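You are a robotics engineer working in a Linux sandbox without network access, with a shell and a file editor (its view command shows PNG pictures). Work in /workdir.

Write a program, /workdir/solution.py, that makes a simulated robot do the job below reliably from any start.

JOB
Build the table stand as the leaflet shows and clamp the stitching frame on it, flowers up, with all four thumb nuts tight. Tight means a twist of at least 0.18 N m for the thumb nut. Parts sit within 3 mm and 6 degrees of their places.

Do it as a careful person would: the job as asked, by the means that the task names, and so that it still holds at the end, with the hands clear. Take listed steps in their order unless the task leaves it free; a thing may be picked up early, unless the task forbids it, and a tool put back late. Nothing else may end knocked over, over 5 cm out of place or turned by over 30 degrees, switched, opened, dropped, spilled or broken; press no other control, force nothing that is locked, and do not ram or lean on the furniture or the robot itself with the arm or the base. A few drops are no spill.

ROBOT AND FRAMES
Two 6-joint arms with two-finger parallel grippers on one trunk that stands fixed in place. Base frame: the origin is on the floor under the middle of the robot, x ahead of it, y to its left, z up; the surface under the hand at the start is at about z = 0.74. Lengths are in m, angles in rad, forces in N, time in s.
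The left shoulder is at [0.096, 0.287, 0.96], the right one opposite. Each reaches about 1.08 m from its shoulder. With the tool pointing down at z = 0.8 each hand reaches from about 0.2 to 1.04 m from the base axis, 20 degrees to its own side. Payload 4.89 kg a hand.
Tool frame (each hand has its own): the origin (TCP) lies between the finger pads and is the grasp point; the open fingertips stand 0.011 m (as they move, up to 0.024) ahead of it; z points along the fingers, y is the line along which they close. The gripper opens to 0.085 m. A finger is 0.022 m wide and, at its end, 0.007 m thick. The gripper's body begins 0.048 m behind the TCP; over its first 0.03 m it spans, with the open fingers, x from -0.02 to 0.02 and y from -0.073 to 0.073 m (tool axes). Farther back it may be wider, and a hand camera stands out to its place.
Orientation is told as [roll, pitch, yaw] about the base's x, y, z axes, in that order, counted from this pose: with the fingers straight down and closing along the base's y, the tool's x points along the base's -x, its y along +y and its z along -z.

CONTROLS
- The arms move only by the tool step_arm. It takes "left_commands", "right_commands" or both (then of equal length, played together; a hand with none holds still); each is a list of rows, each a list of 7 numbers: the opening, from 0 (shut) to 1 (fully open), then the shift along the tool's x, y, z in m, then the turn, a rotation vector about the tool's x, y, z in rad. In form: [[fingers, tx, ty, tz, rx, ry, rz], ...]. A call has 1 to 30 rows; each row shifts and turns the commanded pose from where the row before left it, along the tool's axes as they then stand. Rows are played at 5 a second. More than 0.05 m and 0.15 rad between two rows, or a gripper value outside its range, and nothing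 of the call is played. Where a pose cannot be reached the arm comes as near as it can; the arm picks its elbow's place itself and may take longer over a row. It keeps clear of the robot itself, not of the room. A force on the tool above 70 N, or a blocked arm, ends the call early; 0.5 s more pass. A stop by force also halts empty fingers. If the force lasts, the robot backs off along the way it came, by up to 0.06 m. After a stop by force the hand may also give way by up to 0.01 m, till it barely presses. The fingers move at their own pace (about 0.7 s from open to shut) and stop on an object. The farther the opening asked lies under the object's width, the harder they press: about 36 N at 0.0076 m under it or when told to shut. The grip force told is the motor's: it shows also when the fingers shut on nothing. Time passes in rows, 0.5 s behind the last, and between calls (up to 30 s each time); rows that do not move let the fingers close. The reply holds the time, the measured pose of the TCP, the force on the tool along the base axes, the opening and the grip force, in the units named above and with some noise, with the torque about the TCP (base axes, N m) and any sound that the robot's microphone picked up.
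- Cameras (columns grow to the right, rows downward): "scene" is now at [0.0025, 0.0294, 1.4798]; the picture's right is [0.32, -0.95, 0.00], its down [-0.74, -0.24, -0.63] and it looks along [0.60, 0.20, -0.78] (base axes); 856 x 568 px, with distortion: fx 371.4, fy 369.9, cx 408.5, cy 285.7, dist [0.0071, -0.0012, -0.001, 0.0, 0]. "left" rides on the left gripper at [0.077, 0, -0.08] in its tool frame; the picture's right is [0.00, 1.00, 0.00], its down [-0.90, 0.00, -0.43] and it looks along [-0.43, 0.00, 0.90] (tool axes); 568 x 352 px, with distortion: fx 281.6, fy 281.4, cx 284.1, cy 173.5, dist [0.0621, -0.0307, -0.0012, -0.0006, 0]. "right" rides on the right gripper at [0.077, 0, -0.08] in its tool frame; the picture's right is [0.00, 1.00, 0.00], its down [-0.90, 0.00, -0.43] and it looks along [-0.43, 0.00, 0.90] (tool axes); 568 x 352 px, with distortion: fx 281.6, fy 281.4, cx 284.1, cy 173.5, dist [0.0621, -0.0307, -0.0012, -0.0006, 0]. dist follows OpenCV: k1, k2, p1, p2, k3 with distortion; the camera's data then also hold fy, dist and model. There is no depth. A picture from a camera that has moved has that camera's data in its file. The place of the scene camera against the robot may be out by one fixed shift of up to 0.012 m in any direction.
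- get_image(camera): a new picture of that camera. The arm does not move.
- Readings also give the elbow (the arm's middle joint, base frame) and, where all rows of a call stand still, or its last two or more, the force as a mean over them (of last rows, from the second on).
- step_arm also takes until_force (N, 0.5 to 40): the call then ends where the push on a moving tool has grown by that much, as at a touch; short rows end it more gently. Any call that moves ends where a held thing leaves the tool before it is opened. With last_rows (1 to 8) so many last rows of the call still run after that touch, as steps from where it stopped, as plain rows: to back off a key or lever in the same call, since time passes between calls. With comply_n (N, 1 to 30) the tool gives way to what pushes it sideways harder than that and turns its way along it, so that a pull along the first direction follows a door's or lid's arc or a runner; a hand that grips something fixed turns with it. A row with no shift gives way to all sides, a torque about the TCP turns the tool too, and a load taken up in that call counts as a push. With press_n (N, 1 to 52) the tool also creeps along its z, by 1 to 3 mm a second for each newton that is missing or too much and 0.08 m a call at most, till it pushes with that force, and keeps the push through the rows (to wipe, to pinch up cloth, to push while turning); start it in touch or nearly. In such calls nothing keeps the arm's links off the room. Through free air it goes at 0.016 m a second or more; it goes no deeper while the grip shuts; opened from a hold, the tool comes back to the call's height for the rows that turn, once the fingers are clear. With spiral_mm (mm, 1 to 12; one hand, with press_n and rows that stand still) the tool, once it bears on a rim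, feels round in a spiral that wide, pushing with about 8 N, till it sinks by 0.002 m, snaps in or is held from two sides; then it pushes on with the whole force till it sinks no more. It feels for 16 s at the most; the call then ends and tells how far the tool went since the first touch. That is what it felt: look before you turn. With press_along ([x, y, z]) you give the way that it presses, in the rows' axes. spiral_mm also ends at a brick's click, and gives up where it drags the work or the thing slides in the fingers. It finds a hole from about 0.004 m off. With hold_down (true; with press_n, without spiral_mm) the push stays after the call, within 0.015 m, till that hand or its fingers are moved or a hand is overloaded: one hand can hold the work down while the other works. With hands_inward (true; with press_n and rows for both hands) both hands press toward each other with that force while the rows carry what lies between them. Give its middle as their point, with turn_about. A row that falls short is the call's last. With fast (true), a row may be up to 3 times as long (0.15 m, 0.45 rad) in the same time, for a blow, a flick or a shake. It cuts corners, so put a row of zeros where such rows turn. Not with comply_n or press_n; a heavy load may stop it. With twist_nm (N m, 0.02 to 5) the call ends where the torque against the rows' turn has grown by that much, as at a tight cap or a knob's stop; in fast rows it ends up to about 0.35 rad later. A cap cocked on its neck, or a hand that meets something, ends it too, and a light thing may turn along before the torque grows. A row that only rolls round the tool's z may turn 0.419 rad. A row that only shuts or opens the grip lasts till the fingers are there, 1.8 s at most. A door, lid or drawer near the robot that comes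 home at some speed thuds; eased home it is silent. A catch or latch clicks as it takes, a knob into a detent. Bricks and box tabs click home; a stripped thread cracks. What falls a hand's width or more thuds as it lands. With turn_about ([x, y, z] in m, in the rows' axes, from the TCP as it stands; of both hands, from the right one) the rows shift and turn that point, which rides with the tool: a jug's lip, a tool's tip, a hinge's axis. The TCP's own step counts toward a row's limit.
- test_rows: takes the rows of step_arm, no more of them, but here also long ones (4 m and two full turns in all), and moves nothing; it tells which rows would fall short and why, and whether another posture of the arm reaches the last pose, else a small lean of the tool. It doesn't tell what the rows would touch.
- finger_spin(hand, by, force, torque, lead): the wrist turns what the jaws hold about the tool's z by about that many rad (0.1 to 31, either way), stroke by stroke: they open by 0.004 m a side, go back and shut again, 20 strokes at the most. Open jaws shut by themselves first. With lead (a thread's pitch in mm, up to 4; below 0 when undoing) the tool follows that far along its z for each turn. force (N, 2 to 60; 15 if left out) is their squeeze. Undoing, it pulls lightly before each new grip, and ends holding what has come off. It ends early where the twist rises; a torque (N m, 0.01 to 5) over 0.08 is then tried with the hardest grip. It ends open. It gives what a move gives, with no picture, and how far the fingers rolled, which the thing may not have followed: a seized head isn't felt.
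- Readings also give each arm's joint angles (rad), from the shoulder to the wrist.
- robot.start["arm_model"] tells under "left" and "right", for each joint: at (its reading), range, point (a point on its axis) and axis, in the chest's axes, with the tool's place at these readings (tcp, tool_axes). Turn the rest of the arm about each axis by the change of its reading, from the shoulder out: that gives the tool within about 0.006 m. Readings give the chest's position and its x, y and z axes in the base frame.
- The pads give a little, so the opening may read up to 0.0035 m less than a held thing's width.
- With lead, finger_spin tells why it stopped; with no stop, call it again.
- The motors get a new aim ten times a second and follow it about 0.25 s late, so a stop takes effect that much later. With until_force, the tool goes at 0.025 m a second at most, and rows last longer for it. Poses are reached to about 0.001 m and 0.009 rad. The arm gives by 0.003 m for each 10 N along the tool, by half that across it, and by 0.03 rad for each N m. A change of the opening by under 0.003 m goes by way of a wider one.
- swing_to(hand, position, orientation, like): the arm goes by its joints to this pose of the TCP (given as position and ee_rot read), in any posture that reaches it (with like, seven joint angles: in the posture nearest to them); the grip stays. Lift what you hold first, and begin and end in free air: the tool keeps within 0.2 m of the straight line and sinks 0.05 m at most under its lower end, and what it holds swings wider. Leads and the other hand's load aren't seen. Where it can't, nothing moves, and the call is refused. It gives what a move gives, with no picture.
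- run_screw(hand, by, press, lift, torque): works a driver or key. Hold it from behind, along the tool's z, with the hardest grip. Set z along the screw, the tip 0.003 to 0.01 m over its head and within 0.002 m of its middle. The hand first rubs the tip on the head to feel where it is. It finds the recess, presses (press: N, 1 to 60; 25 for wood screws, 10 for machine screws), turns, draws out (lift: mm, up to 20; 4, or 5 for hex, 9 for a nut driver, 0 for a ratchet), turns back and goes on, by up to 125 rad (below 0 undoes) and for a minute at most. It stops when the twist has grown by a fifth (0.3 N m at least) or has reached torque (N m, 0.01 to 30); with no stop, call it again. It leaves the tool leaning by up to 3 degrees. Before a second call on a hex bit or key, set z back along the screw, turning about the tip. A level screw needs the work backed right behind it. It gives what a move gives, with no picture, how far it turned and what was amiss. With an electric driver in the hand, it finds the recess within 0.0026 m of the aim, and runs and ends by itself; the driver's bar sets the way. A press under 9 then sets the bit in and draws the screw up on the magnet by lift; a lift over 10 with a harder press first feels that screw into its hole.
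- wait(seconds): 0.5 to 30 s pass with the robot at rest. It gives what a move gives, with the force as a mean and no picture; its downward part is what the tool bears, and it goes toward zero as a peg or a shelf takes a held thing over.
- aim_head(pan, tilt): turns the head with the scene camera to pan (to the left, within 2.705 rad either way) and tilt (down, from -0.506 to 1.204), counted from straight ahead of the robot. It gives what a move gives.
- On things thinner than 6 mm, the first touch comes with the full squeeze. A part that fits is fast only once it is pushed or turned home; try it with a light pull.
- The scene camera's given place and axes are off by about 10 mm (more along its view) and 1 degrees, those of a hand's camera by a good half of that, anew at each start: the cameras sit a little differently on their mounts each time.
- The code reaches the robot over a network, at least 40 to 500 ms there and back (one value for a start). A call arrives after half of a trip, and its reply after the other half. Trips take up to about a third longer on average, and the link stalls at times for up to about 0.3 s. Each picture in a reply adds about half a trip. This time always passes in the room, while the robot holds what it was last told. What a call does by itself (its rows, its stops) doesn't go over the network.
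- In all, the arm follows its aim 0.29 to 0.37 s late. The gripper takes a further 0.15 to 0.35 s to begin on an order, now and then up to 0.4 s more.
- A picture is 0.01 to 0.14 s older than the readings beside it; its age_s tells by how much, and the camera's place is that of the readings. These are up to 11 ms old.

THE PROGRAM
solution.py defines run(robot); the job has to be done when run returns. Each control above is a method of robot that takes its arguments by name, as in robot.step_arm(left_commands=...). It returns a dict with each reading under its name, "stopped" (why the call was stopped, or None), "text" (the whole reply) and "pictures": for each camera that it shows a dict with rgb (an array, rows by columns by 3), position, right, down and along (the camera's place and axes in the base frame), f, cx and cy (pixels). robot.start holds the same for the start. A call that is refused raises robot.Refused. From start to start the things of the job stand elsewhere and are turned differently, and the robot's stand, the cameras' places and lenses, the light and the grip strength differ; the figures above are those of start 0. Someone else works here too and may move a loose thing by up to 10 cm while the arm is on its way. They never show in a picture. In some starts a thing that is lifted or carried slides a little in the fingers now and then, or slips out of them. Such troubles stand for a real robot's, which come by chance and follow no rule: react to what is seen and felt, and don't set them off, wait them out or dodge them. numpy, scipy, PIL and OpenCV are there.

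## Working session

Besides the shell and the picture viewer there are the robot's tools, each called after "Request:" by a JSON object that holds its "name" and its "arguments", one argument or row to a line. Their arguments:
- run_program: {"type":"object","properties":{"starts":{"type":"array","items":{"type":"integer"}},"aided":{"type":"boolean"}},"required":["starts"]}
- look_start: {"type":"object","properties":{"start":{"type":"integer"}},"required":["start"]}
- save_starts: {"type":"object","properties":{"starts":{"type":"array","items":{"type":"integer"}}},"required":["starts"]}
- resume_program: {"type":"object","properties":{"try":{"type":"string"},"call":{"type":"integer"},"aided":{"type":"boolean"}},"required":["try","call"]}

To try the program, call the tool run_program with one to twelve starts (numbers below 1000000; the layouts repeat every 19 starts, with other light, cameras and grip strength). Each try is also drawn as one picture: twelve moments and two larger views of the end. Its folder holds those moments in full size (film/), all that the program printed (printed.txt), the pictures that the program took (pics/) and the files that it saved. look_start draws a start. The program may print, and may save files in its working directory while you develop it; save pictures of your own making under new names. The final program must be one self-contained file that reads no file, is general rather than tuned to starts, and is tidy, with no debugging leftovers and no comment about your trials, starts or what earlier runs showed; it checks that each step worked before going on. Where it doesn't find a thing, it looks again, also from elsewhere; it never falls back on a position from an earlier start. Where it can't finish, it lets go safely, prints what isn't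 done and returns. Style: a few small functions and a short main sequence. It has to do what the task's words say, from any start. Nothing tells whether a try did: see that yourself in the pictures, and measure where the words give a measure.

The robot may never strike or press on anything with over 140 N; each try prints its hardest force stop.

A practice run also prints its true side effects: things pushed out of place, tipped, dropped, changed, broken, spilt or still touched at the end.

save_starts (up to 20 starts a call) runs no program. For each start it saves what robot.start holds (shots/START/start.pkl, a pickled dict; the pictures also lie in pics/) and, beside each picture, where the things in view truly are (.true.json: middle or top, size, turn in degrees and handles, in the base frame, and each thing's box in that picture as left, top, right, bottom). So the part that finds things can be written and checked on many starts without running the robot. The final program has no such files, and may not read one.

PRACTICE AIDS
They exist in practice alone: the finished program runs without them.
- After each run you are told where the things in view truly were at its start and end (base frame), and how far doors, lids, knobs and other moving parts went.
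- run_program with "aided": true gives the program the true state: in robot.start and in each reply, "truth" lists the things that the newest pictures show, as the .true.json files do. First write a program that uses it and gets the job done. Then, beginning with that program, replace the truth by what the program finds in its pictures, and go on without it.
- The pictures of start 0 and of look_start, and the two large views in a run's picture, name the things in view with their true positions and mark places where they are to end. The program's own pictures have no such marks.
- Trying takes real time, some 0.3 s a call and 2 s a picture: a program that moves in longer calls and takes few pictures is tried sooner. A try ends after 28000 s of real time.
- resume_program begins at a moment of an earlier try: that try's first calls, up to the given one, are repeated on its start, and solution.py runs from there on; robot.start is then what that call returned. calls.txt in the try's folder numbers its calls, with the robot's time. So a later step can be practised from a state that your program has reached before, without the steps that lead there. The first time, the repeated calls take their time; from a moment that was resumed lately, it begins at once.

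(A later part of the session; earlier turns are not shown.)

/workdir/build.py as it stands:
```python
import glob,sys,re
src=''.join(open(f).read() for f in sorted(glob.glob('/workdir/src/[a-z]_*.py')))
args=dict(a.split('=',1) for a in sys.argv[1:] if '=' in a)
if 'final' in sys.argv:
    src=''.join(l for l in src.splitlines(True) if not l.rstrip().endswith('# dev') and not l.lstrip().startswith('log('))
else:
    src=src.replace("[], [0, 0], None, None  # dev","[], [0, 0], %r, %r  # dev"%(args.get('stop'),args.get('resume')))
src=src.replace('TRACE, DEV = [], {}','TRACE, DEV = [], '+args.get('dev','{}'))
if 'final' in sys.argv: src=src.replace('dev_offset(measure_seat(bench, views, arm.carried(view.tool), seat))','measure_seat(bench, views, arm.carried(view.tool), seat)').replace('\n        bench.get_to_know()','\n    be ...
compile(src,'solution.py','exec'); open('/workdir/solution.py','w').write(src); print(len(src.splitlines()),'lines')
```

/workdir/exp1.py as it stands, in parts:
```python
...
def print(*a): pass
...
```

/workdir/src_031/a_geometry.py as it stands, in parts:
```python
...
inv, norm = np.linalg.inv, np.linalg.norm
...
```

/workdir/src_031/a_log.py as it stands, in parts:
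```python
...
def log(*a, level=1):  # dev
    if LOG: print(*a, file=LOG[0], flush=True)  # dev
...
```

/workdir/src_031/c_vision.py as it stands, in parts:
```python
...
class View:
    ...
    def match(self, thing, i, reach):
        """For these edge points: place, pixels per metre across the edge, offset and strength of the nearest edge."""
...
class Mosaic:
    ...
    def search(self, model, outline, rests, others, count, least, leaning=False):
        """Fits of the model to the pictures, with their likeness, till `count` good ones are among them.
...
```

```bash
cd /workdir && cat > t58.py <<'E'
import glob,re,numpy as np,collections,sys
n=collections.Counter(); pv=[]
for f in sorted(glob.glob('runs/%s_start*/log.txt'%sys.argv[1])):
    kind=None; out=[]; seqs=[]; p=0
    for l in open(f):
        m=re.match(r'([a-z ]+) \[',l)
        if m and not l.startswith(' '):
            if out: seqs.append(out)
            kind=m.group(1); out=[]
        if kind!='side bar': continue
        if l.startswith('  gripped'): out.append('g'+l.split()[-1])
        if l.startswith('  in hand'):
            v=eval(re.search(r'\[.*\]',l).group(0)); out.append('H(%.1f,%.1f,p%.1f)'%(v[0],v[2],v[4]))
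        if l.startswith('    pivot'): p=eval(re.search(r'\[.*?\]',l).group(0))[4]; sc=float(l.split()[1])
        if l.startswith('    peck'):
            v=eval(re.search(r'\[.*?\]',l).group(0)); F,M=[np.array(x.split(),float) for x in re.findall(r'[FM] \[(.*?)\]',l)]
            out.append('%.0f/M%.0f/%+.1f'%(43-v[2],100*np.linalg.norm(M),p)); pv.append((43-v[2],np.linalg.norm(M),p,sc))
        if l.startswith('    lower'): out.append('L%.1f'%eval(re.search(r'\[.*?\]',l).group(0))[2])
        if l.startswith('SETBACK'): out.append('['+l[8:35].strip()+']')
    if out: seqs.append(out)
    for s in seqs:
        k=sum('/M' in o for o in s); n[k]+=1
        if k>2 or any(o[0]=='[' for o in s): print(f[14:-8],' '.join(s)[:330])
print(sorted(n.items())); pv=np.array(pv); s=pv[pv[:,0]>3.3]
print('min score',pv[:,3].min(),'sunk:',len(s),'torque only',s[(s[:,1]>.13)&(abs(s[:,2])<1.26)].round(2).tolist(),'camera only',s[(s[:,1]<=.13)&(abs(s[:,2])>=1.26)].round(2).tolist())
E
python t58.py 032; grep -h TRUE runs/032*/log.txt | awk '{print $4}' | sort | uniq -c
```

```text
1015 g21.3 H(0.1,0.0,p0.0) 4/M18/+2.0 4/M22/+2.5 5/M19/+3.0 5/M18/+3.1 -0/M24/+0.1 6/M16/+3.5 0/M20/+0.1 0/M13/+0.1 5/M19/+3.2 H(-0.0,0.0,p-0.0) 5/M8/-0.0 L0.8
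1015 g20.6 H(-0.3,-0.0,p-0.0) 0/M15/+0.1 0/M17/+0.0 0/M12/-0.2 0/M13/-0.1 -0/M9/-0.0 5/M5/-0.1 L0.2
1015 g20.5 H(-0.4,-0.0,p-0.0) 1/M3/+0.2 0/M12/+0.1 0/M16/-0.0 5/M5/-0.0 L0.2
1015 g20.7 H(-0.8,4.3,p2.8) 0/M11/+0.4 0/M9/+0.5 5/M19/+3.2 4/M15/+2.6 0/M9/+0.3 5/M12/+3.4 5/M22/-2.1 0/M5/+0.4 5/M20/+3.3 H(-0.1,-0.0,p0.0) 6/M3/+0.1 L0.6
1015 g20.9 H(-0.1,0.0,p0.0) 5/M20/-1.6 4/M20/-1.0 6/M5/-0.0 L-0.4
1015 g21.0 H(-0.1,-0.0,p-0.0) 0/M10/+0.3 0/M6/+0.1 0/M10/+0.2 4/M25/+2.5 0/M10/+0.0 0/M14/+0.1 5/M3/-0.1 L0.1
105 g21.8 [the side bar slipped out]
105 g21.8 H(0.0,0.0,p0.0) 1/M18/-0.3 -0/M14/-0.1 0/M17/-0.8 4/M19/+2.3 0/M15/-1.9 -0/M15/-1.3 0/M12/-1.1 0/M15/-1.2 6/M9/-0.2 L0.2
105 g21.7 H(0.6,-0.0,p0.0) 0/M11/+0.2 0/M8/+0.0 5/M2/-0.0 L0.4
105 g22.2 H(0.2,0.0,p-0.0) 0/M14/+0.1 -0/M16/+0.0 0/M7/+0.0 -0/M8/-0.0 5/M6/+0.0 L0.5
105 g21.3 [the side bar slipped out]
303 g41.5 H(0.9,-0.0,p-0.0) 0/M19/-0.1 1/M17/+0.0 5/M2/+0.0 L-0.2
303 g41.8 H(0.1,0.0,p-0.0) 0/M35/-0.1 1/M16/-0.1 1/M23/+0.1 0/M9/+0.0 1/M9/-0.0 1/M27/+0.0 1/M25/-0.0 1/M9/+0.0 1/M28/-0.0 H(0.0,-0.0,p0.0) 1/M21/-0.0 5/M4/-0.1 L-0.0
303 g41.8 H(-0.0,-0.0,p-0.0) 1/M22/-0.2 0/M10/+0.1 0/M14/-0.0 0/M18/+0.2 0/M28/+0.1 0/M25/+0.0 0/M16/+0.1 4/M38/-0.8 0/M17/+0.5 H(-0.0,0.1,p-1.0) 0/M14/+0.2 1/M9/+0.1 1/M19/-0.1 1/M30/+0.0 6/M4/-0.1 L-0.0
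303 g40.8 H(0.7,0.0,p0.0) -0/M7/-0.2 5/M39/-1.7 5/M43/-1.9 6/M4/-0.1 L0.1
303 g41.3 H(-0.3,0.0,p0.0) 0/M10/-0.0 4/M41/-1.4 6/M5/-0.0 L-0.1
303 g41.6 H(-0.1,0.0,p0.0) 3/M33/+1.3 3/M38/-1.2 6/M5/-0.0 L0.2
48 g21.1 H(-0.6,0.0,p0.0) 0/M15/+0.1 0/M10/-0.1 0/M4/-0.0 6/M18/-2.2 0/M12/-0.0 5/M1/+0.1 L0.5
48 g20.4 H(-0.7,-0.0,p-0.0) 0/M8/-0.1 0/M5/-0.1 -0/M13/+0.1 4/M18/+2.0 5/M21/+1.8 6/M20/+1.6 1/M18/-0.7 1/M22/-1.0 5/M16/+1.5 H(-0.0,1.0,p1.9) 5/M23/-2.0 5/M24/-2.0 5/M7/-0.1 L0.4
48 g20.6 H(-0.2,0.0,p0.0) 0/M15/-0.2 -0/M18/-0.2 -0/M14/+0.1 0/M14/-0.0 0/M14/-0.1 6/M6/+0.0 L0.4
48 g20.5 H(-0.2,0.0,p0.0) 0/M8/+0.4 0/M8/+0.0 1/M10/+0.2 1/M11/+0.0 6/M7/-0.1 L0.2
48 g20.7 H(0.4,-0.0,p-0.0) 0/M17/+0.1 1/M15/+0.0 5/M17/-2.3 0/M16/+0.3 5/M16/-1.5 0/M11/+0.2 0/M24/+0.1 5/M4/-0.0 L0.4
801 g36.3 H(-0.3,-0.0,p0.0) 0/M18/-0.0 0/M9/+0.2 0/M35/+0.0 4/M40/+2.1 6/M4/+0.1 L0.0
801 g36.6 H(-0.5,-0.0,p0.0) 0/M5/-0.6 2/M32/-0.3 0/M37/-0.5 4/M38/-1.8 0/M33/-0.4 4/M3/-0.3 L0.1
801 g36.6 H(-0.3,-0.0,p-0.0) 0/M28/-0.7 0/M30/-0.3 0/M33/+0.1 0/M27/-0.1 0/M18/-0.5 3/M37/-0.2 0/M31/-0.4 0/M39/-0.1 1/M28/-0.2 H(-0.1,0.0,p-0.0) 1/M33/-0.4 3/M37/-1.5 6/M4/-0.5 L-0.3
802 g41.8 H(-0.1,0.0,p-0.0) 5/M47/-1.3 0/M26/-0.0 0/M23/+0.3 0/M19/-0.1 0/M31/-0.5 0/M26/+0.1 0/M32/+0.0 0/M31/-0.0 5/M3/+0.1 L0.3
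802 g41.4 H(-0.2,-0.0,p-0.0) 0/M37/-0.1 0/M18/-0.1 0/M12/-0.0 5/M2/+0.1 L0.5
802 g41.6 H(0.1,0.0,p-0.0) 0/M17/-0.2 0/M15/+0.0 0/M9/-0.1 0/M18/+0.1 0/M7/-0.0 6/M5/-0.4 L0.3
802 g41.4 H(-0.1,0.0,p0.0) 1/M17/-0.6 0/M21/+0.0 -0/M24/+0.1 0/M9/+0.1 5/M9/-0.0 L0.6
803 g23.8 H(-0.1,0.0,p-0.0) 0/M11/-0.2 0/M20/+0.0 0/M14/-0.0 5/M5/-0.0 L0.2
804 g39.9 H(-0.2,-0.0,p-0.0) 0/M5/-0.1 0/M19/-0.1 0/M17/+0.0 5/M5/-0.1 L0.4
804 g40.5 H(0.0,0.0,p-0.0) 0/M2/-0.0 0/M18/+0.0 0/M26/-0.1 6/M7/+0.1 L0.2
804 g40.7 H(-0.3,-0.0,p-0.0) 4/M33/-1.6 0/M28/+0.0 6/M5/-0.0 L0.1
[(0, 2), (1, 23), (2, 10), (3, 6), (4, 6), (5, 4), (6, 5), (7, 1), (8, 1), (9, 2), (10, 2), (11, 1), (12, 2), (14, 1)]
min score 0.65 sunk: 104 torque only [[4.4, 0.2, -1.03, 0.82], [4.06, 0.38, -0.76, 0.73], [3.34, 0.38, -1.19, 0.78], [5.8, 0.14, 0.16, 0.75]] camera only [[4.98, 0.12, 3.42, 0.78], [4.9, 0.09, 2.24, 0.77]]
     32 0.75]
     96 0.862]
```

```bash
cd /workdir && export OMP_NUM_THREADS=1 OPENBLAS_NUM_THREADS=1 && python build.py final && python lint.py; wc -l solution.py; diff sol_031.py solution.py; cp -r src src_033; cp solution.py sol_033.py
```

```text
1706 lines
dev words ['return np.log((rgb[..., ::2] + 4) / (rgb[..., 1:2] + 4))']
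unused top []
unused methods []
unused attrs set()
arm attrs []
UNDEFINED in solid {'at'}
UNDEFINED in move {'step'}
longest [(21, 'line_up'), (21, 'search'), (23, '__init__'), (23, 'move'), (26, 'fit'), (36, 'guesses')] 157 functions
long lines []
blank runs []
1706 solution.py
1264a1265,1276
> def measure_pivot(arm):
>     """Correct how the held side bar has turned between the finger pads, as it does with one end on a stud; gives the angle."""
>     view = arm.look()
>     held, pads = arm.carried(view.tool), view.tool @ pose(UP * (fingertip(arm.width) - 0.005))
>     starts = [pads @ pose(turn=(0, turn, 0)) @ inv(pads) @ held.T for turn in (0, -0.06, 0.06)]
>     score, T = best_fit(held, starts, [view], (0.0003, 0, 0.001, 0, 0.05, 0), (), pads, (6, 4, 3, 2, 2))
>     if score < 0.35:
>         raise Setback('the side bar is not seen in the hand')
>     arm.load.move_to(inv(view.tool) @ T)
>     return norm(turn_of(inv(held.T) @ T))
> 
> 
1321,1323c1333,1336
<         dip, torque = [shifted(here, UP * (depth - z / 1000)) for z in steps], arm.torque
<         arm.play(dip, until_force=force)
<         sunk, cocked = T[2, 3] + depth - arm.tool[2, 3], arm.load.kind in WIDE and norm(arm.torque - torque) > 0.13
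---
>         goal, torque = T @ arm.load.T, arm.torque
>         arm.play([shifted(here, UP * (depth - z / 1000)) for z in steps], until_force=force)
>         sunk = T[2, 3] + depth - arm.tool[2, 3]
>         cocked = arm.load.kind == 'side bar' and (measure_pivot(arm) > 0.022 or norm(arm.torque - torque) > 0.13)
1326c1339
<         T = shifted(T, UP * max(0, -sunk - 0.001))
---
>         T = shifted(goal @ inv(arm.load.T), UP * max(0, -sunk - 0.001))
```

Request:
{"name": "run_program", "arguments": {
  "starts": [1017,1018,1019,1020,1021,1022,1023,1024,1025,1026]
}}

```text
start 1017: the program ran to its end; ended at 1571 s after 463 calls; force stops 0; side effects: none; picture: runs/033_start1017/film.png
truly, at the start (base frame, m): stand board middle [0.675, 0.199, 0.751], turned -89.0 degrees; stand leg middle [0.696, 0.0, 0.819], turned -90.0 degrees; toe clamp middle [0.46, -0.209, 0.75], turned 21.0 degrees; stand leg middle [0.696, -0.067, 0.819], turned -90.0 degrees; toe clamp middle [0.545, -0.104, 0.75], turned 98.0 degrees; stand leg middle [0.696, -0.133, 0.819], turned -90.0 degrees; toe clamp middle [0.622, -0.081, 0.75], turned 88.0 degrees; stand leg middle [0.696, -0.2, 0.819], turned -90.0 degrees; toe clamp middle [0.464, 0.047, 0.75], turned 25.0 degrees; side bar middle [0.868, 0.3, 0.75], turned 179.0 degrees; side bar middle [0.753, 0.59, 0.75], turned -128.0 degrees; stitching frame middle [0.535, 0.532, 0.747], turned -100.0 degrees; needle dish middle [0.561, -0.009, 0.752], turned 19.0 degrees; pincushion middle [0.856, -0.076, 0.762], turned -120.0 degrees; chart post middle [0.782, -0.054, 0.823], turned -93.0 degrees; stitch chart card middle [0.773, -0.189, 0.78], turned -93.0 degrees
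truly, at the end (base frame, m): stand board middle [0.675, 0.199, 0.751], turned -89.0 degrees; toe clamp middle [0.586, 0.311, 0.878], turned 90.0 degrees; stand leg middle [0.769, 0.316, 0.821], turned -180.0 degrees; toe clamp middle [0.591, 0.081, 0.878], turned 89.0 degrees; stand leg middle [0.58, 0.081, 0.821], turned -179.0 degrees; toe clamp middle [0.763, 0.087, 0.878], turned -90.0 degrees; stand leg middle [0.575, 0.311, 0.821], turned -90.0 degrees; toe clamp middle [0.758, 0.316, 0.878], turned -89.0 degrees; side bar middle [0.678, 0.078, 0.862], turned -89.0 degrees; side bar middle [0.673, 0.318, 0.862], turned 91.0 degrees; stitching frame middle [0.675, 0.198, 0.871], turned -89.0 degrees; needle dish middle [0.562, 0.236, 0.768], turned 91.0 degrees; pincushion middle [0.564, 0.141, 0.771], turned 107.0 degrees; chart post middle [0.796, 0.202, 0.825], turned -89.0 degrees; stitch chart card middle [0.796, 0.201, 0.924], turned -89.0 degrees; thumb nut middle [0.58, 0.081, 0.896], turned 111.0 degrees
the stand is built and the frame is clamped

start 1018: the program ran to its end; ended at 1844 s after 544 calls; force stops 0; side effects: none; picture: runs/033_start1018/film.png
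truly, at the start (base frame, m): stand board middle [0.585, 0.202, 0.751], turned 0.0 degrees; stand leg middle [0.585, -0.003, 0.819], turned -84.0 degrees; toe clamp middle [0.404, 0.009, 0.75], turned 24.0 degrees; stand leg middle [0.593, -0.07, 0.819], turned -84.0 degrees; toe clamp middle [0.434, -0.201, 0.75], turned -51.0 degrees; stand leg middle [0.6, -0.136, 0.819], turned -84.0 degrees; toe clamp middle [0.459, -0.099, 0.75], turned 178.0 degrees; stand leg middle [0.608, -0.202, 0.819], turned -84.0 degrees; toe clamp middle [0.355, -0.113, 0.75], turned 0.0 degrees; side bar middle [0.57, 0.544, 0.75], turned -2.0 degrees; side bar middle [0.73, 0.563, 0.75], turned -96.0 degrees; stitching frame middle [0.434, 0.523, 0.747], turned -83.0 degrees; needle dish middle [0.512, -0.044, 0.752], turned -87.0 degrees; pincushion middle [0.807, -0.07, 0.762], turned 168.0 degrees; chart post middle [0.681, -0.035, 0.823], turned -90.0 degrees; stitch chart card middle [0.679, -0.17, 0.78], turned -90.0 degrees
truly, at the end (base frame, m): stand board middle [0.585, 0.202, 0.751], turned 0.0 degrees; stand leg middle [0.47, 0.106, 0.821], turned 178.0 degrees; toe clamp middle [0.47, 0.116, 0.878], turned 180.0 degrees; stand leg middle [0.471, 0.3, 0.821], turned 88.0 degrees; toe clamp middle [0.7, 0.115, 0.878], turned 179.0 degrees; stand leg middle [0.701, 0.298, 0.821], turned 178.0 degrees; toe clamp middle [0.47, 0.288, 0.878], turned 0.0 degrees; stand leg middle [0.7, 0.104, 0.821], turned 179.0 degrees; toe clamp middle [0.7, 0.287, 0.878], turned 0.0 degrees; side bar middle [0.705, 0.201, 0.862], turned 0.0 degrees; side bar middle [0.465, 0.202, 0.862], turned 180.0 degrees; stitching frame middle [0.585, 0.201, 0.871], turned 0.0 degrees; needle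 dish middle [0.545, 0.091, 0.768], turned 180.0 degrees; pincushion middle [0.64, 0.089, 0.771], turned -76.0 degrees; chart post middle [0.586, 0.324, 0.825], turned 180.0 degrees; stitch chart card middle [0.587, 0.324, 0.924], turned 179.0 degrees
setback: the thumb nut has left the fingers
setback: the card does not sit in its place
the stand is built and the frame is clamped

start 1019: the program ran to its end; ended at 1020 s after 423 calls; force stops 0; side effects: none; picture: runs/033_start1019/film.png
truly, at the start (base frame, m): stand board middle [0.658, 0.252, 0.751], turned 95.0 degrees; stand leg middle [0.749, 0.039, 0.819], turned -92.0 degrees; toe clamp middle [0.596, -0.129, 0.75], turned 49.0 degrees; stand leg middle [0.747, -0.028, 0.819], turned -92.0 degrees; toe clamp middle [0.574, 0.053, 0.75], turned 103.0 degrees; stand leg middle [0.745, -0.094, 0.819], turned -92.0 degrees; toe clamp middle [0.583, -0.028, 0.75], turned -91.0 degrees; stand leg middle [0.743, -0.161, 0.819], turned -92.0 degrees; toe clamp middle [0.651, -0.186, 0.75], turned 176.0 degrees; side bar middle [0.792, 0.661, 0.75], turned -87.0 degrees; side bar middle [0.832, 0.539, 0.75], turned -86.0 degrees; stitching frame middle [0.57, 0.594, 0.747], turned -91.0 degrees; needle dish middle [0.651, 0.007, 0.752], turned -96.0 degrees; pincushion middle [0.893, 0.196, 0.762], turned 105.0 degrees; chart post middle [0.834, 0.002, 0.823], turned -87.0 degrees; stitch chart card middle [0.84, -0.132, 0.78], turned -87.0 degrees
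truly, at the end (base frame, m): stand board middle [0.656, 0.25, 0.751], turned 94.0 degrees; stand leg middle [0.744, 0.372, 0.821], turned 94.0 degrees; toe clamp middle [0.596, -0.129, 0.75], turned 49.0 degrees; stand leg middle [0.761, 0.142, 0.821], turned -176.0 degrees; toe clamp middle [0.574, 0.053, 0.75], turned 103.0 degrees; stand leg middle [0.55, 0.357, 0.821], turned 94.0 degrees; toe clamp middle [0.583, -0.028, 0.75], turned -91.0 degrees; stand leg middle [0.568, 0.127, 0.821], turned 5.0 degrees; toe clamp middle [0.651, -0.186, 0.75], turned 176.0 degrees; side bar middle [0.792, 0.661, 0.75], turned -87.0 degrees; side bar middle [0.832, 0.539, 0.75], turned -86.0 degrees; stitching frame middle [0.57, 0.594, 0.747], turned -91.0 degrees; needle dish middle [0.771, 0.219, 0.768], turned 94.0 degrees; pincushion middle [0.764, 0.313, 0.771], turned 19.0 degrees; chart post middle [0.834, 0.002, 0.823], turned -87.0 degrees; stitch chart card middle [0.84, -0.132, 0.78], turned -87.0 degrees
setback: the pincushion does not sit in its place
setback: no side bar can be taken
setback: no side bar can be taken
setback: no side bar can be taken
setback: no side bar can be taken
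setback: no side bar can be taken
setback: no side bar can be taken
setback: no side bar can be taken
setback: no side bar can be taken
stopped: no side bar can be taken
not done: side bar, side bar, frame, toe clamp, toe clamp, toe clamp, toe clamp, thumb nut, thumb nut, thumb nut, thumb nut, chart post, card

start 1020: the program ran to its end; ended at 1695 s after 504 calls; force stops 0; side effects: none; picture: runs/033_start1020/film.png
truly, at the start (base frame, m): stand board middle [0.687, 0.217, 0.751], turned -91.0 degrees; stand leg middle [0.755, 0.005, 0.819], turned -89.0 degrees; toe clamp middle [0.56, 0.027, 0.75], turned 33.0 degrees; stand leg middle [0.756, -0.062, 0.819], turned -89.0 degrees; toe clamp middle [0.684, 0.041, 0.75], turned -90.0 degrees; stand leg middle [0.758, -0.128, 0.819], turned -89.0 degrees; toe clamp middle [0.582, -0.095, 0.75], turned 89.0 degrees; stand leg middle [0.759, -0.195, 0.819], turned -89.0 degrees; toe clamp middle [0.499, 0.035, 0.75], turned -151.0 degrees; side bar middle [0.729, 0.51, 0.75], turned 1.0 degrees; side bar middle [0.911, 0.543, 0.75], turned -108.0 degrees; stitching frame middle [0.594, 0.517, 0.747], turned -90.0 degrees; needle dish middle [0.669, -0.048, 0.752], turned -106.0 degrees; pincushion middle [0.976, -0.065, 0.762], turned -90.0 degrees; chart post middle [0.833, -0.022, 0.823], turned -90.0 degrees; stitch chart card middle [0.831, -0.157, 0.78], turned -90.0 degrees
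truly, at the end (base frame, m): stand board middle [0.687, 0.217, 0.751], turned -91.0 degrees; toe clamp middle [0.6, 0.103, 0.878], turned 89.0 degrees; stand leg middle [0.786, 0.33, 0.821], turned 178.0 degrees; toe clamp middle [0.602, 0.333, 0.878], turned 89.0 degrees; stand leg middle [0.589, 0.103, 0.821], turned -2.0 degrees; toe clamp middle [0.771, 0.1, 0.878], turned -91.0 degrees; stand leg middle [0.592, 0.333, 0.821], turned 88.0 degrees; toe clamp middle [0.775, 0.331, 0.878], turned -91.0 degrees; side bar middle [0.685, 0.097, 0.862], turned -91.0 degrees; side bar middle [0.69, 0.336, 0.862], turned 89.0 degrees; stitching frame middle [0.687, 0.217, 0.871], turned -91.0 degrees; needle dish middle [0.576, 0.259, 0.768], turned -91.0 degrees; pincushion middle [0.574, 0.163, 0.771], turned -109.0 degrees; chart post middle [0.809, 0.215, 0.825], turned -91.0 degrees; stitch chart card middle [0.81, 0.214, 0.924], turned -91.0 degrees; thumb nut middle [0.782, 0.1, 0.896], turned -84.0 degrees
the stand is built and the frame is clamped

start 1021: the program ran to its end; ended at 1654 s after 485 calls; force stops 0; side effects: none; picture: runs/033_start1021/film.png
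truly, at the start (base frame, m): stand board middle [0.647, 0.269, 0.751], turned -91.0 degrees; stand leg middle [0.693, 0.078, 0.819], turned -90.0 degrees; toe clamp middle [0.856, 0.005, 0.75], turned -122.0 degrees; stand leg middle [0.693, 0.011, 0.819], turned -90.0 degrees; toe clamp middle [0.539, 0.083, 0.75], turned -75.0 degrees; stand leg middle [0.692, -0.055, 0.819], turned -90.0 degrees; toe clamp middle [0.496, -0.1, 0.75], turned 30.0 degrees; stand leg middle [0.692, -0.122, 0.819], turned -90.0 degrees; toe clamp middle [0.553, -0.182, 0.75], turned -160.0 degrees; side bar middle [0.698, 0.6, 0.75], turned 4.0 degrees; side bar middle [0.847, 0.596, 0.75], turned -146.0 degrees; stitching frame middle [0.555, 0.592, 0.747], turned -96.0 degrees; needle dish middle [0.615, -0.022, 0.752], turned -104.0 degrees; pincushion middle [0.897, -0.105, 0.762], turned -162.0 degrees; chart post middle [0.778, 0.031, 0.823], turned -90.0 degrees; stitch chart card middle [0.776, -0.104, 0.78], turned -90.0 degrees
truly, at the end (base frame, m): stand board middle [0.647, 0.269, 0.751], turned -91.0 degrees; stand leg middle [0.549, 0.155, 0.821], turned 178.0 degrees; toe clamp middle [0.56, 0.154, 0.878], turned 88.0 degrees; stand leg middle [0.552, 0.385, 0.821], turned 89.0 degrees; toe clamp middle [0.562, 0.383, 0.878], turned 87.0 degrees; stand leg middle [0.742, 0.153, 0.821], turned 178.0 degrees; toe clamp middle [0.732, 0.153, 0.878], turned -90.0 degrees; toe clamp middle [0.734, 0.383, 0.878], turned -91.0 degrees; side bar middle [0.646, 0.149, 0.862], turned -90.0 degrees; side bar middle [0.648, 0.388, 0.862], turned 89.0 degrees; stitching frame middle [0.647, 0.268, 0.871], turned -91.0 degrees; needle dish middle [0.536, 0.309, 0.768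], turned -91.0 degrees; pincushion middle [0.534, 0.215, 0.771], turned 71.0 degrees; chart post middle [0.769, 0.267, 0.825], turned -91.0 degrees; stitch chart card middle [0.769, 0.268, 0.924], turned 89.0 degrees; thumb nut middle [0.552, 0.385, 0.896], turned -94.0 degrees
setback: the thumb nut slipped out
the stand is built and the frame is clamped

start 1022: the program ran to its end; ended at 1711 s after 463 calls; force stops 0; side effects: none; picture: runs/033_start1022/film.png
truly, at the start (base frame, m): stand board middle [0.584, 0.099, 0.751], turned -89.0 degrees; stand leg middle [0.646, -0.1, 0.819], turned -90.0 degrees; toe clamp middle [0.803, 0.019, 0.75], turned 92.0 degrees; stand leg middle [0.646, -0.167, 0.819], turned -90.0 degrees; toe clamp middle [0.39, 0.055, 0.75], turned -151.0 degrees; stand leg middle [0.646, -0.233, 0.819], turned -90.0 degrees; toe clamp middle [0.689, -0.355, 0.75], turned -87.0 degrees; stand leg middle [0.646, -0.3, 0.819], turned -90.0 degrees; toe clamp middle [0.469, -0.318, 0.75], turned -110.0 degrees; side bar middle [0.634, 0.411, 0.75], turned 0.0 degrees; side bar middle [0.763, 0.389, 0.75], turned 4.0 degrees; stitching frame middle [0.488, 0.417, 0.747], turned -80.0 degrees; needle dish middle [0.555, -0.118, 0.752], turned 103.0 degrees; pincushion middle [0.582, -0.201, 0.762], turned 86.0 degrees; chart post middle [0.73, -0.129, 0.823], turned -87.0 degrees; stitch chart card middle [0.735, -0.264, 0.78], turned -87.0 degrees
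truly, at the end (base frame, m): stand board middle [0.584, 0.099, 0.751], turned -89.0 degrees; stand leg middle [0.678, 0.216, 0.821], turned 90.0 degrees; toe clamp middle [0.5, -0.018, 0.878], turned 91.0 degrees; toe clamp middle [0.673, -0.014, 0.878], turned -88.0 degrees; stand leg middle [0.49, -0.019, 0.821], turned 0.0 degrees; toe clamp middle [0.495, 0.212, 0.878], turned 91.0 degrees; stand leg middle [0.484, 0.211, 0.821], turned 0.0 degrees; toe clamp middle [0.667, 0.216, 0.878], turned -89.0 degrees; side bar middle [0.582, 0.218, 0.862], turned 91.0 degrees; side bar middle [0.586, -0.021, 0.862], turned -89.0 degrees; stitching frame middle [0.584, 0.099, 0.871], turned -89.0 degrees; needle dish middle [0.471, 0.137, 0.768], turned -88.0 degrees; pincushion middle [0.473, 0.041, 0.771], turned 10.0 degrees; chart post middle [0.706, 0.102, 0.825], turned 91.0 degrees; stitch chart card middle [0.706, 0.102, 0.924], turned -89.0 degrees; thumb nut middle [0.684, -0.014, 0.896], turned -149.0 degrees
the stand is built and the frame is clamped

start 1023: the program ran to its end; ended at 1622 s after 512 calls; force stops 0; side effects: none; picture: runs/033_start1023/film.png
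truly, at the start (base frame, m): stand board middle [0.641, 0.209, 0.751], turned -175.0 degrees; stand leg middle [0.696, 0.002, 0.819], turned -90.0 degrees; toe clamp middle [0.853, -0.098, 0.75], turned -166.0 degrees; stand leg middle [0.696, -0.065, 0.819], turned -90.0 degrees; toe clamp middle [0.571, -0.242, 0.75], turned -116.0 degrees; stand leg middle [0.696, -0.131, 0.819], turned -90.0 degrees; toe clamp middle [0.482, 0.006, 0.75], turned 8.0 degrees; stand leg middle [0.696, -0.198, 0.819], turned -90.0 degrees; toe clamp middle [0.573, 0.01, 0.75], turned -97.0 degrees; side bar middle [0.668, 0.556, 0.75], turned 9.0 degrees; side bar middle [0.855, 0.509, 0.75], turned 134.0 degrees; stitching frame middle [0.519, 0.546, 0.747], turned -92.0 degrees; needle dish middle [0.501, -0.146, 0.752], turned 156.0 degrees; pincushion middle [0.601, -0.086, 0.769], turned 63.0 degrees; chart post middle [0.792, -0.034, 0.823], turned -91.0 degrees; stitch chart card middle [0.788, -0.169, 0.78], turned -91.0 degrees
truly, at the end (base frame, m): stand board middle [0.641, 0.21, 0.751], turned -175.0 degrees; stand leg middle [0.765, 0.124, 0.821], turned -175.0 degrees; toe clamp middle [0.518, 0.284, 0.878], turned 6.0 degrees; stand leg middle [0.747, 0.317, 0.821], turned -176.0 degrees; toe clamp middle [0.747, 0.306, 0.878], turned 4.0 degrees; stand leg middle [0.536, 0.102, 0.821], turned -175.0 degrees; toe clamp middle [0.763, 0.135, 0.878], turned -174.0 degrees; stand leg middle [0.518, 0.296, 0.821], turned 4.0 degrees; toe clamp middle [0.535, 0.113, 0.878], turned -175.0 degrees; side bar middle [0.522, 0.198, 0.862], turned -174.0 degrees; side bar middle [0.761, 0.22, 0.862], turned 5.0 degrees; stitching frame middle [0.642, 0.21, 0.871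], turned -175.0 degrees; needle dish middle [0.671, 0.325, 0.768], turned 5.0 degrees; chart post middle [0.653, 0.088, 0.825], turned -176.0 degrees; stitch chart card middle [0.653, 0.089, 0.924], turned 5.0 degrees; thumb nut middle [0.536, 0.102, 0.896], turned 177.0 degrees
the stand is built and the frame is clamped

start 1024: the program ran to its end; ended at 1765 s after 496 calls; force stops 0; side effects: none; picture: runs/033_start1024/film.png
truly, at the start (base frame, m): stand board middle [0.55, 0.224, 0.751], turned -88.0 degrees; stand leg middle [0.646, 0.0, 0.819], turned -90.0 degrees; toe clamp middle [0.501, 0.026, 0.75], turned -28.0 degrees; stand leg middle [0.646, -0.067, 0.819], turned -90.0 degrees; toe clamp middle [0.498, -0.047, 0.75], turned -149.0 degrees; stand leg middle [0.646, -0.133, 0.819], turned -90.0 degrees; toe clamp middle [0.494, -0.13, 0.75], turned -142.0 degrees; stand leg middle [0.646, -0.2, 0.819], turned -90.0 degrees; toe clamp middle [0.385, -0.173, 0.75], turned 177.0 degrees; side bar middle [0.631, 0.528, 0.75], turned -3.0 degrees; side bar middle [0.792, 0.602, 0.75], turned 133.0 degrees; stitching frame middle [0.497, 0.537, 0.747], turned -98.0 degrees; needle dish middle [0.576, -0.071, 0.752], turned -94.0 degrees; pincushion middle [0.438, -0.238, 0.762], turned 79.0 degrees; chart post middle [0.744, -0.045, 0.823], turned -91.0 degrees; stitch chart card middle [0.738, -0.18, 0.78], turned -91.0 degrees
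truly, at the end (base frame, m): stand board middle [0.55, 0.224, 0.751], turned -88.0 degrees; toe clamp middle [0.46, 0.335, 0.878], turned 92.0 degrees; stand leg middle [0.642, 0.343, 0.821], turned -179.0 degrees; toe clamp middle [0.641, 0.112, 0.878], turned -88.0 degrees; stand leg middle [0.457, 0.105, 0.821], turned -179.0 degrees; toe clamp middle [0.631, 0.343, 0.878], turned -89.0 degrees; stand leg middle [0.448, 0.335, 0.821], turned 91.0 degrees; toe clamp middle [0.469, 0.106, 0.878], turned 93.0 degrees; side bar middle [0.545, 0.344, 0.862], turned 93.0 degrees; side bar middle [0.555, 0.104, 0.862], turned -88.0 degrees; stitching frame middle [0.55, 0.223, 0.871], turned -88.0 degrees; needle dish middle [0.436, 0.259, 0.768], turned -87.0 degrees; pincushion middle [0.44, 0.165, 0.771], turned -20.0 degrees; chart post middle [0.672, 0.229, 0.825], turned -88.0 degrees; stitch chart card middle [0.672, 0.23, 0.925], turned 92.0 degrees; thumb nut middle [0.448, 0.335, 0.896], turned 127.0 degrees
the stand is built and the frame is clamped

start 1025: the program ran to its end; ended at 1823 s after 556 calls; force stops 0; side effects: none; picture: runs/033_start1025/film.png
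truly, at the start (base frame, m): stand board middle [0.537, 0.146, 0.751], turned -92.0 degrees; stand leg middle [0.609, -0.067, 0.819], turned -93.0 degrees; toe clamp middle [0.421, -0.063, 0.75], turned 96.0 degrees; stand leg middle [0.605, -0.134, 0.819], turned -93.0 degrees; toe clamp middle [0.437, -0.116, 0.75], turned -88.0 degrees; stand leg middle [0.601, -0.2, 0.819], turned -93.0 degrees; toe clamp middle [0.395, -0.207, 0.75], turned -34.0 degrees; stand leg middle [0.597, -0.267, 0.819], turned -93.0 degrees; toe clamp middle [0.408, -0.295, 0.75], turned -80.0 degrees; side bar middle [0.62, 0.499, 0.75], turned -8.0 degrees; side bar middle [0.744, 0.445, 0.75], turned -1.0 degrees; stitching frame middle [0.464, 0.484, 0.747], turned -95.0 degrees; needle dish middle [0.511, -0.099, 0.752], turned -91.0 degrees; pincushion middle [0.502, -0.163, 0.76], turned -3.0 degrees; chart post middle [0.709, -0.105, 0.823], turned -98.0 degrees; stitch chart card middle [0.687, -0.239, 0.78], turned -98.0 degrees
truly, at the end (base frame, m): stand board middle [0.537, 0.146, 0.751], turned -92.0 degrees; toe clamp middle [0.455, 0.264, 0.878], turned 88.0 degrees; stand leg middle [0.638, 0.258, 0.821], turned 177.0 degrees; toe clamp middle [0.618, 0.028, 0.878], turned -92.0 degrees; stand leg middle [0.436, 0.035, 0.821], turned 177.0 degrees; toe clamp middle [0.626, 0.258, 0.878], turned -92.0 degrees; stand leg middle [0.444, 0.265, 0.821], turned 87.0 degrees; toe clamp middle [0.447, 0.034, 0.878], turned 89.0 degrees; side bar middle [0.533, 0.027, 0.862], turned -92.0 degrees; side bar middle [0.541, 0.266, 0.862], turned 88.0 degrees; stitching frame middle [0.537, 0.146, 0.871], turned -92.0 degrees; needle dish middle [0.426, 0.19, 0.768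], turned 88.0 degrees; pincushion middle [0.423, 0.095, 0.771], turned 70.0 degrees; chart post middle [0.659, 0.142, 0.825], turned -92.0 degrees; stitch chart card middle [0.658, 0.141, 0.924], turned 88.0 degrees; thumb nut middle [0.63, 0.028, 0.896], turned 8.0 degrees
setback: the side bar slipped out
setback: the frame slipped out
setback: the thumb nut slipped out
setback: the chart post is not where it was
the stand is built and the frame is clamped

start 1026: the program ran to its end; ended at 1634 s after 452 calls; force stops 0; side effects: none; picture: runs/033_start1026/film.png
truly, at the start (base frame, m): stand board middle [0.631, 0.26, 0.751], turned -90.0 degrees; stand leg middle [0.7, 0.043, 0.819], turned -93.0 degrees; toe clamp middle [0.435, 0.227, 0.75], turned 1.0 degrees; stand leg middle [0.696, -0.024, 0.819], turned -93.0 degrees; toe clamp middle [0.457, 0.011, 0.75], turned 134.0 degrees; stand leg middle [0.692, -0.09, 0.819], turned -93.0 degrees; toe clamp middle [0.611, 0.064, 0.75], turned 176.0 degrees; stand leg middle [0.689, -0.157, 0.819], turned -93.0 degrees; toe clamp middle [0.443, -0.068, 0.75], turned -149.0 degrees; side bar middle [0.717, 0.621, 0.75], turned 44.0 degrees; side bar middle [0.839, 0.361, 0.75], turned 7.0 degrees; stitching frame middle [0.518, 0.57, 0.747], turned -87.0 degrees; needle dish middle [0.53, -0.08, 0.752], turned 158.0 degrees; pincushion middle [0.834, 0.148, 0.762], turned 87.0 degrees; chart post middle [0.781, 0.015, 0.823], turned -90.0 degrees; stitch chart card middle [0.779, -0.12, 0.78], turned -90.0 degrees
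truly, at the end (base frame, m): stand board middle [0.631, 0.26, 0.751], turned -90.0 degrees; stand leg middle [0.534, 0.145, 0.821], turned 89.0 degrees; toe clamp middle [0.717, 0.144, 0.878], turned -90.0 degrees; stand leg middle [0.728, 0.375, 0.821], turned 179.0 degrees; toe clamp middle [0.545, 0.145, 0.878], turned 90.0 degrees; toe clamp middle [0.545, 0.375, 0.878], turned 90.0 degrees; stand leg middle [0.534, 0.375, 0.821], turned 89.0 degrees; toe clamp middle [0.717, 0.375, 0.878], turned -90.0 degrees; side bar middle [0.631, 0.38, 0.862], turned 90.0 degrees; side bar middle [0.631, 0.14, 0.862], turned -90.0 degrees; stitching frame middle [0.631, 0.26, 0.871], turned -90.0 degrees; needle dish middle [0.52, 0.3, 0.768], turned -90.0 degrees; pincushion middle [0.519, 0.205, 0.771], turned -24.0 degrees; chart post middle [0.753, 0.26, 0.825], turned -90.0 degrees; stitch chart card middle [0.753, 0.26, 0.924], turned 90.0 degrees; thumb nut middle [0.534, 0.375, 0.896], turned 3.0 degrees
the stand is built and the frame is clamped
```

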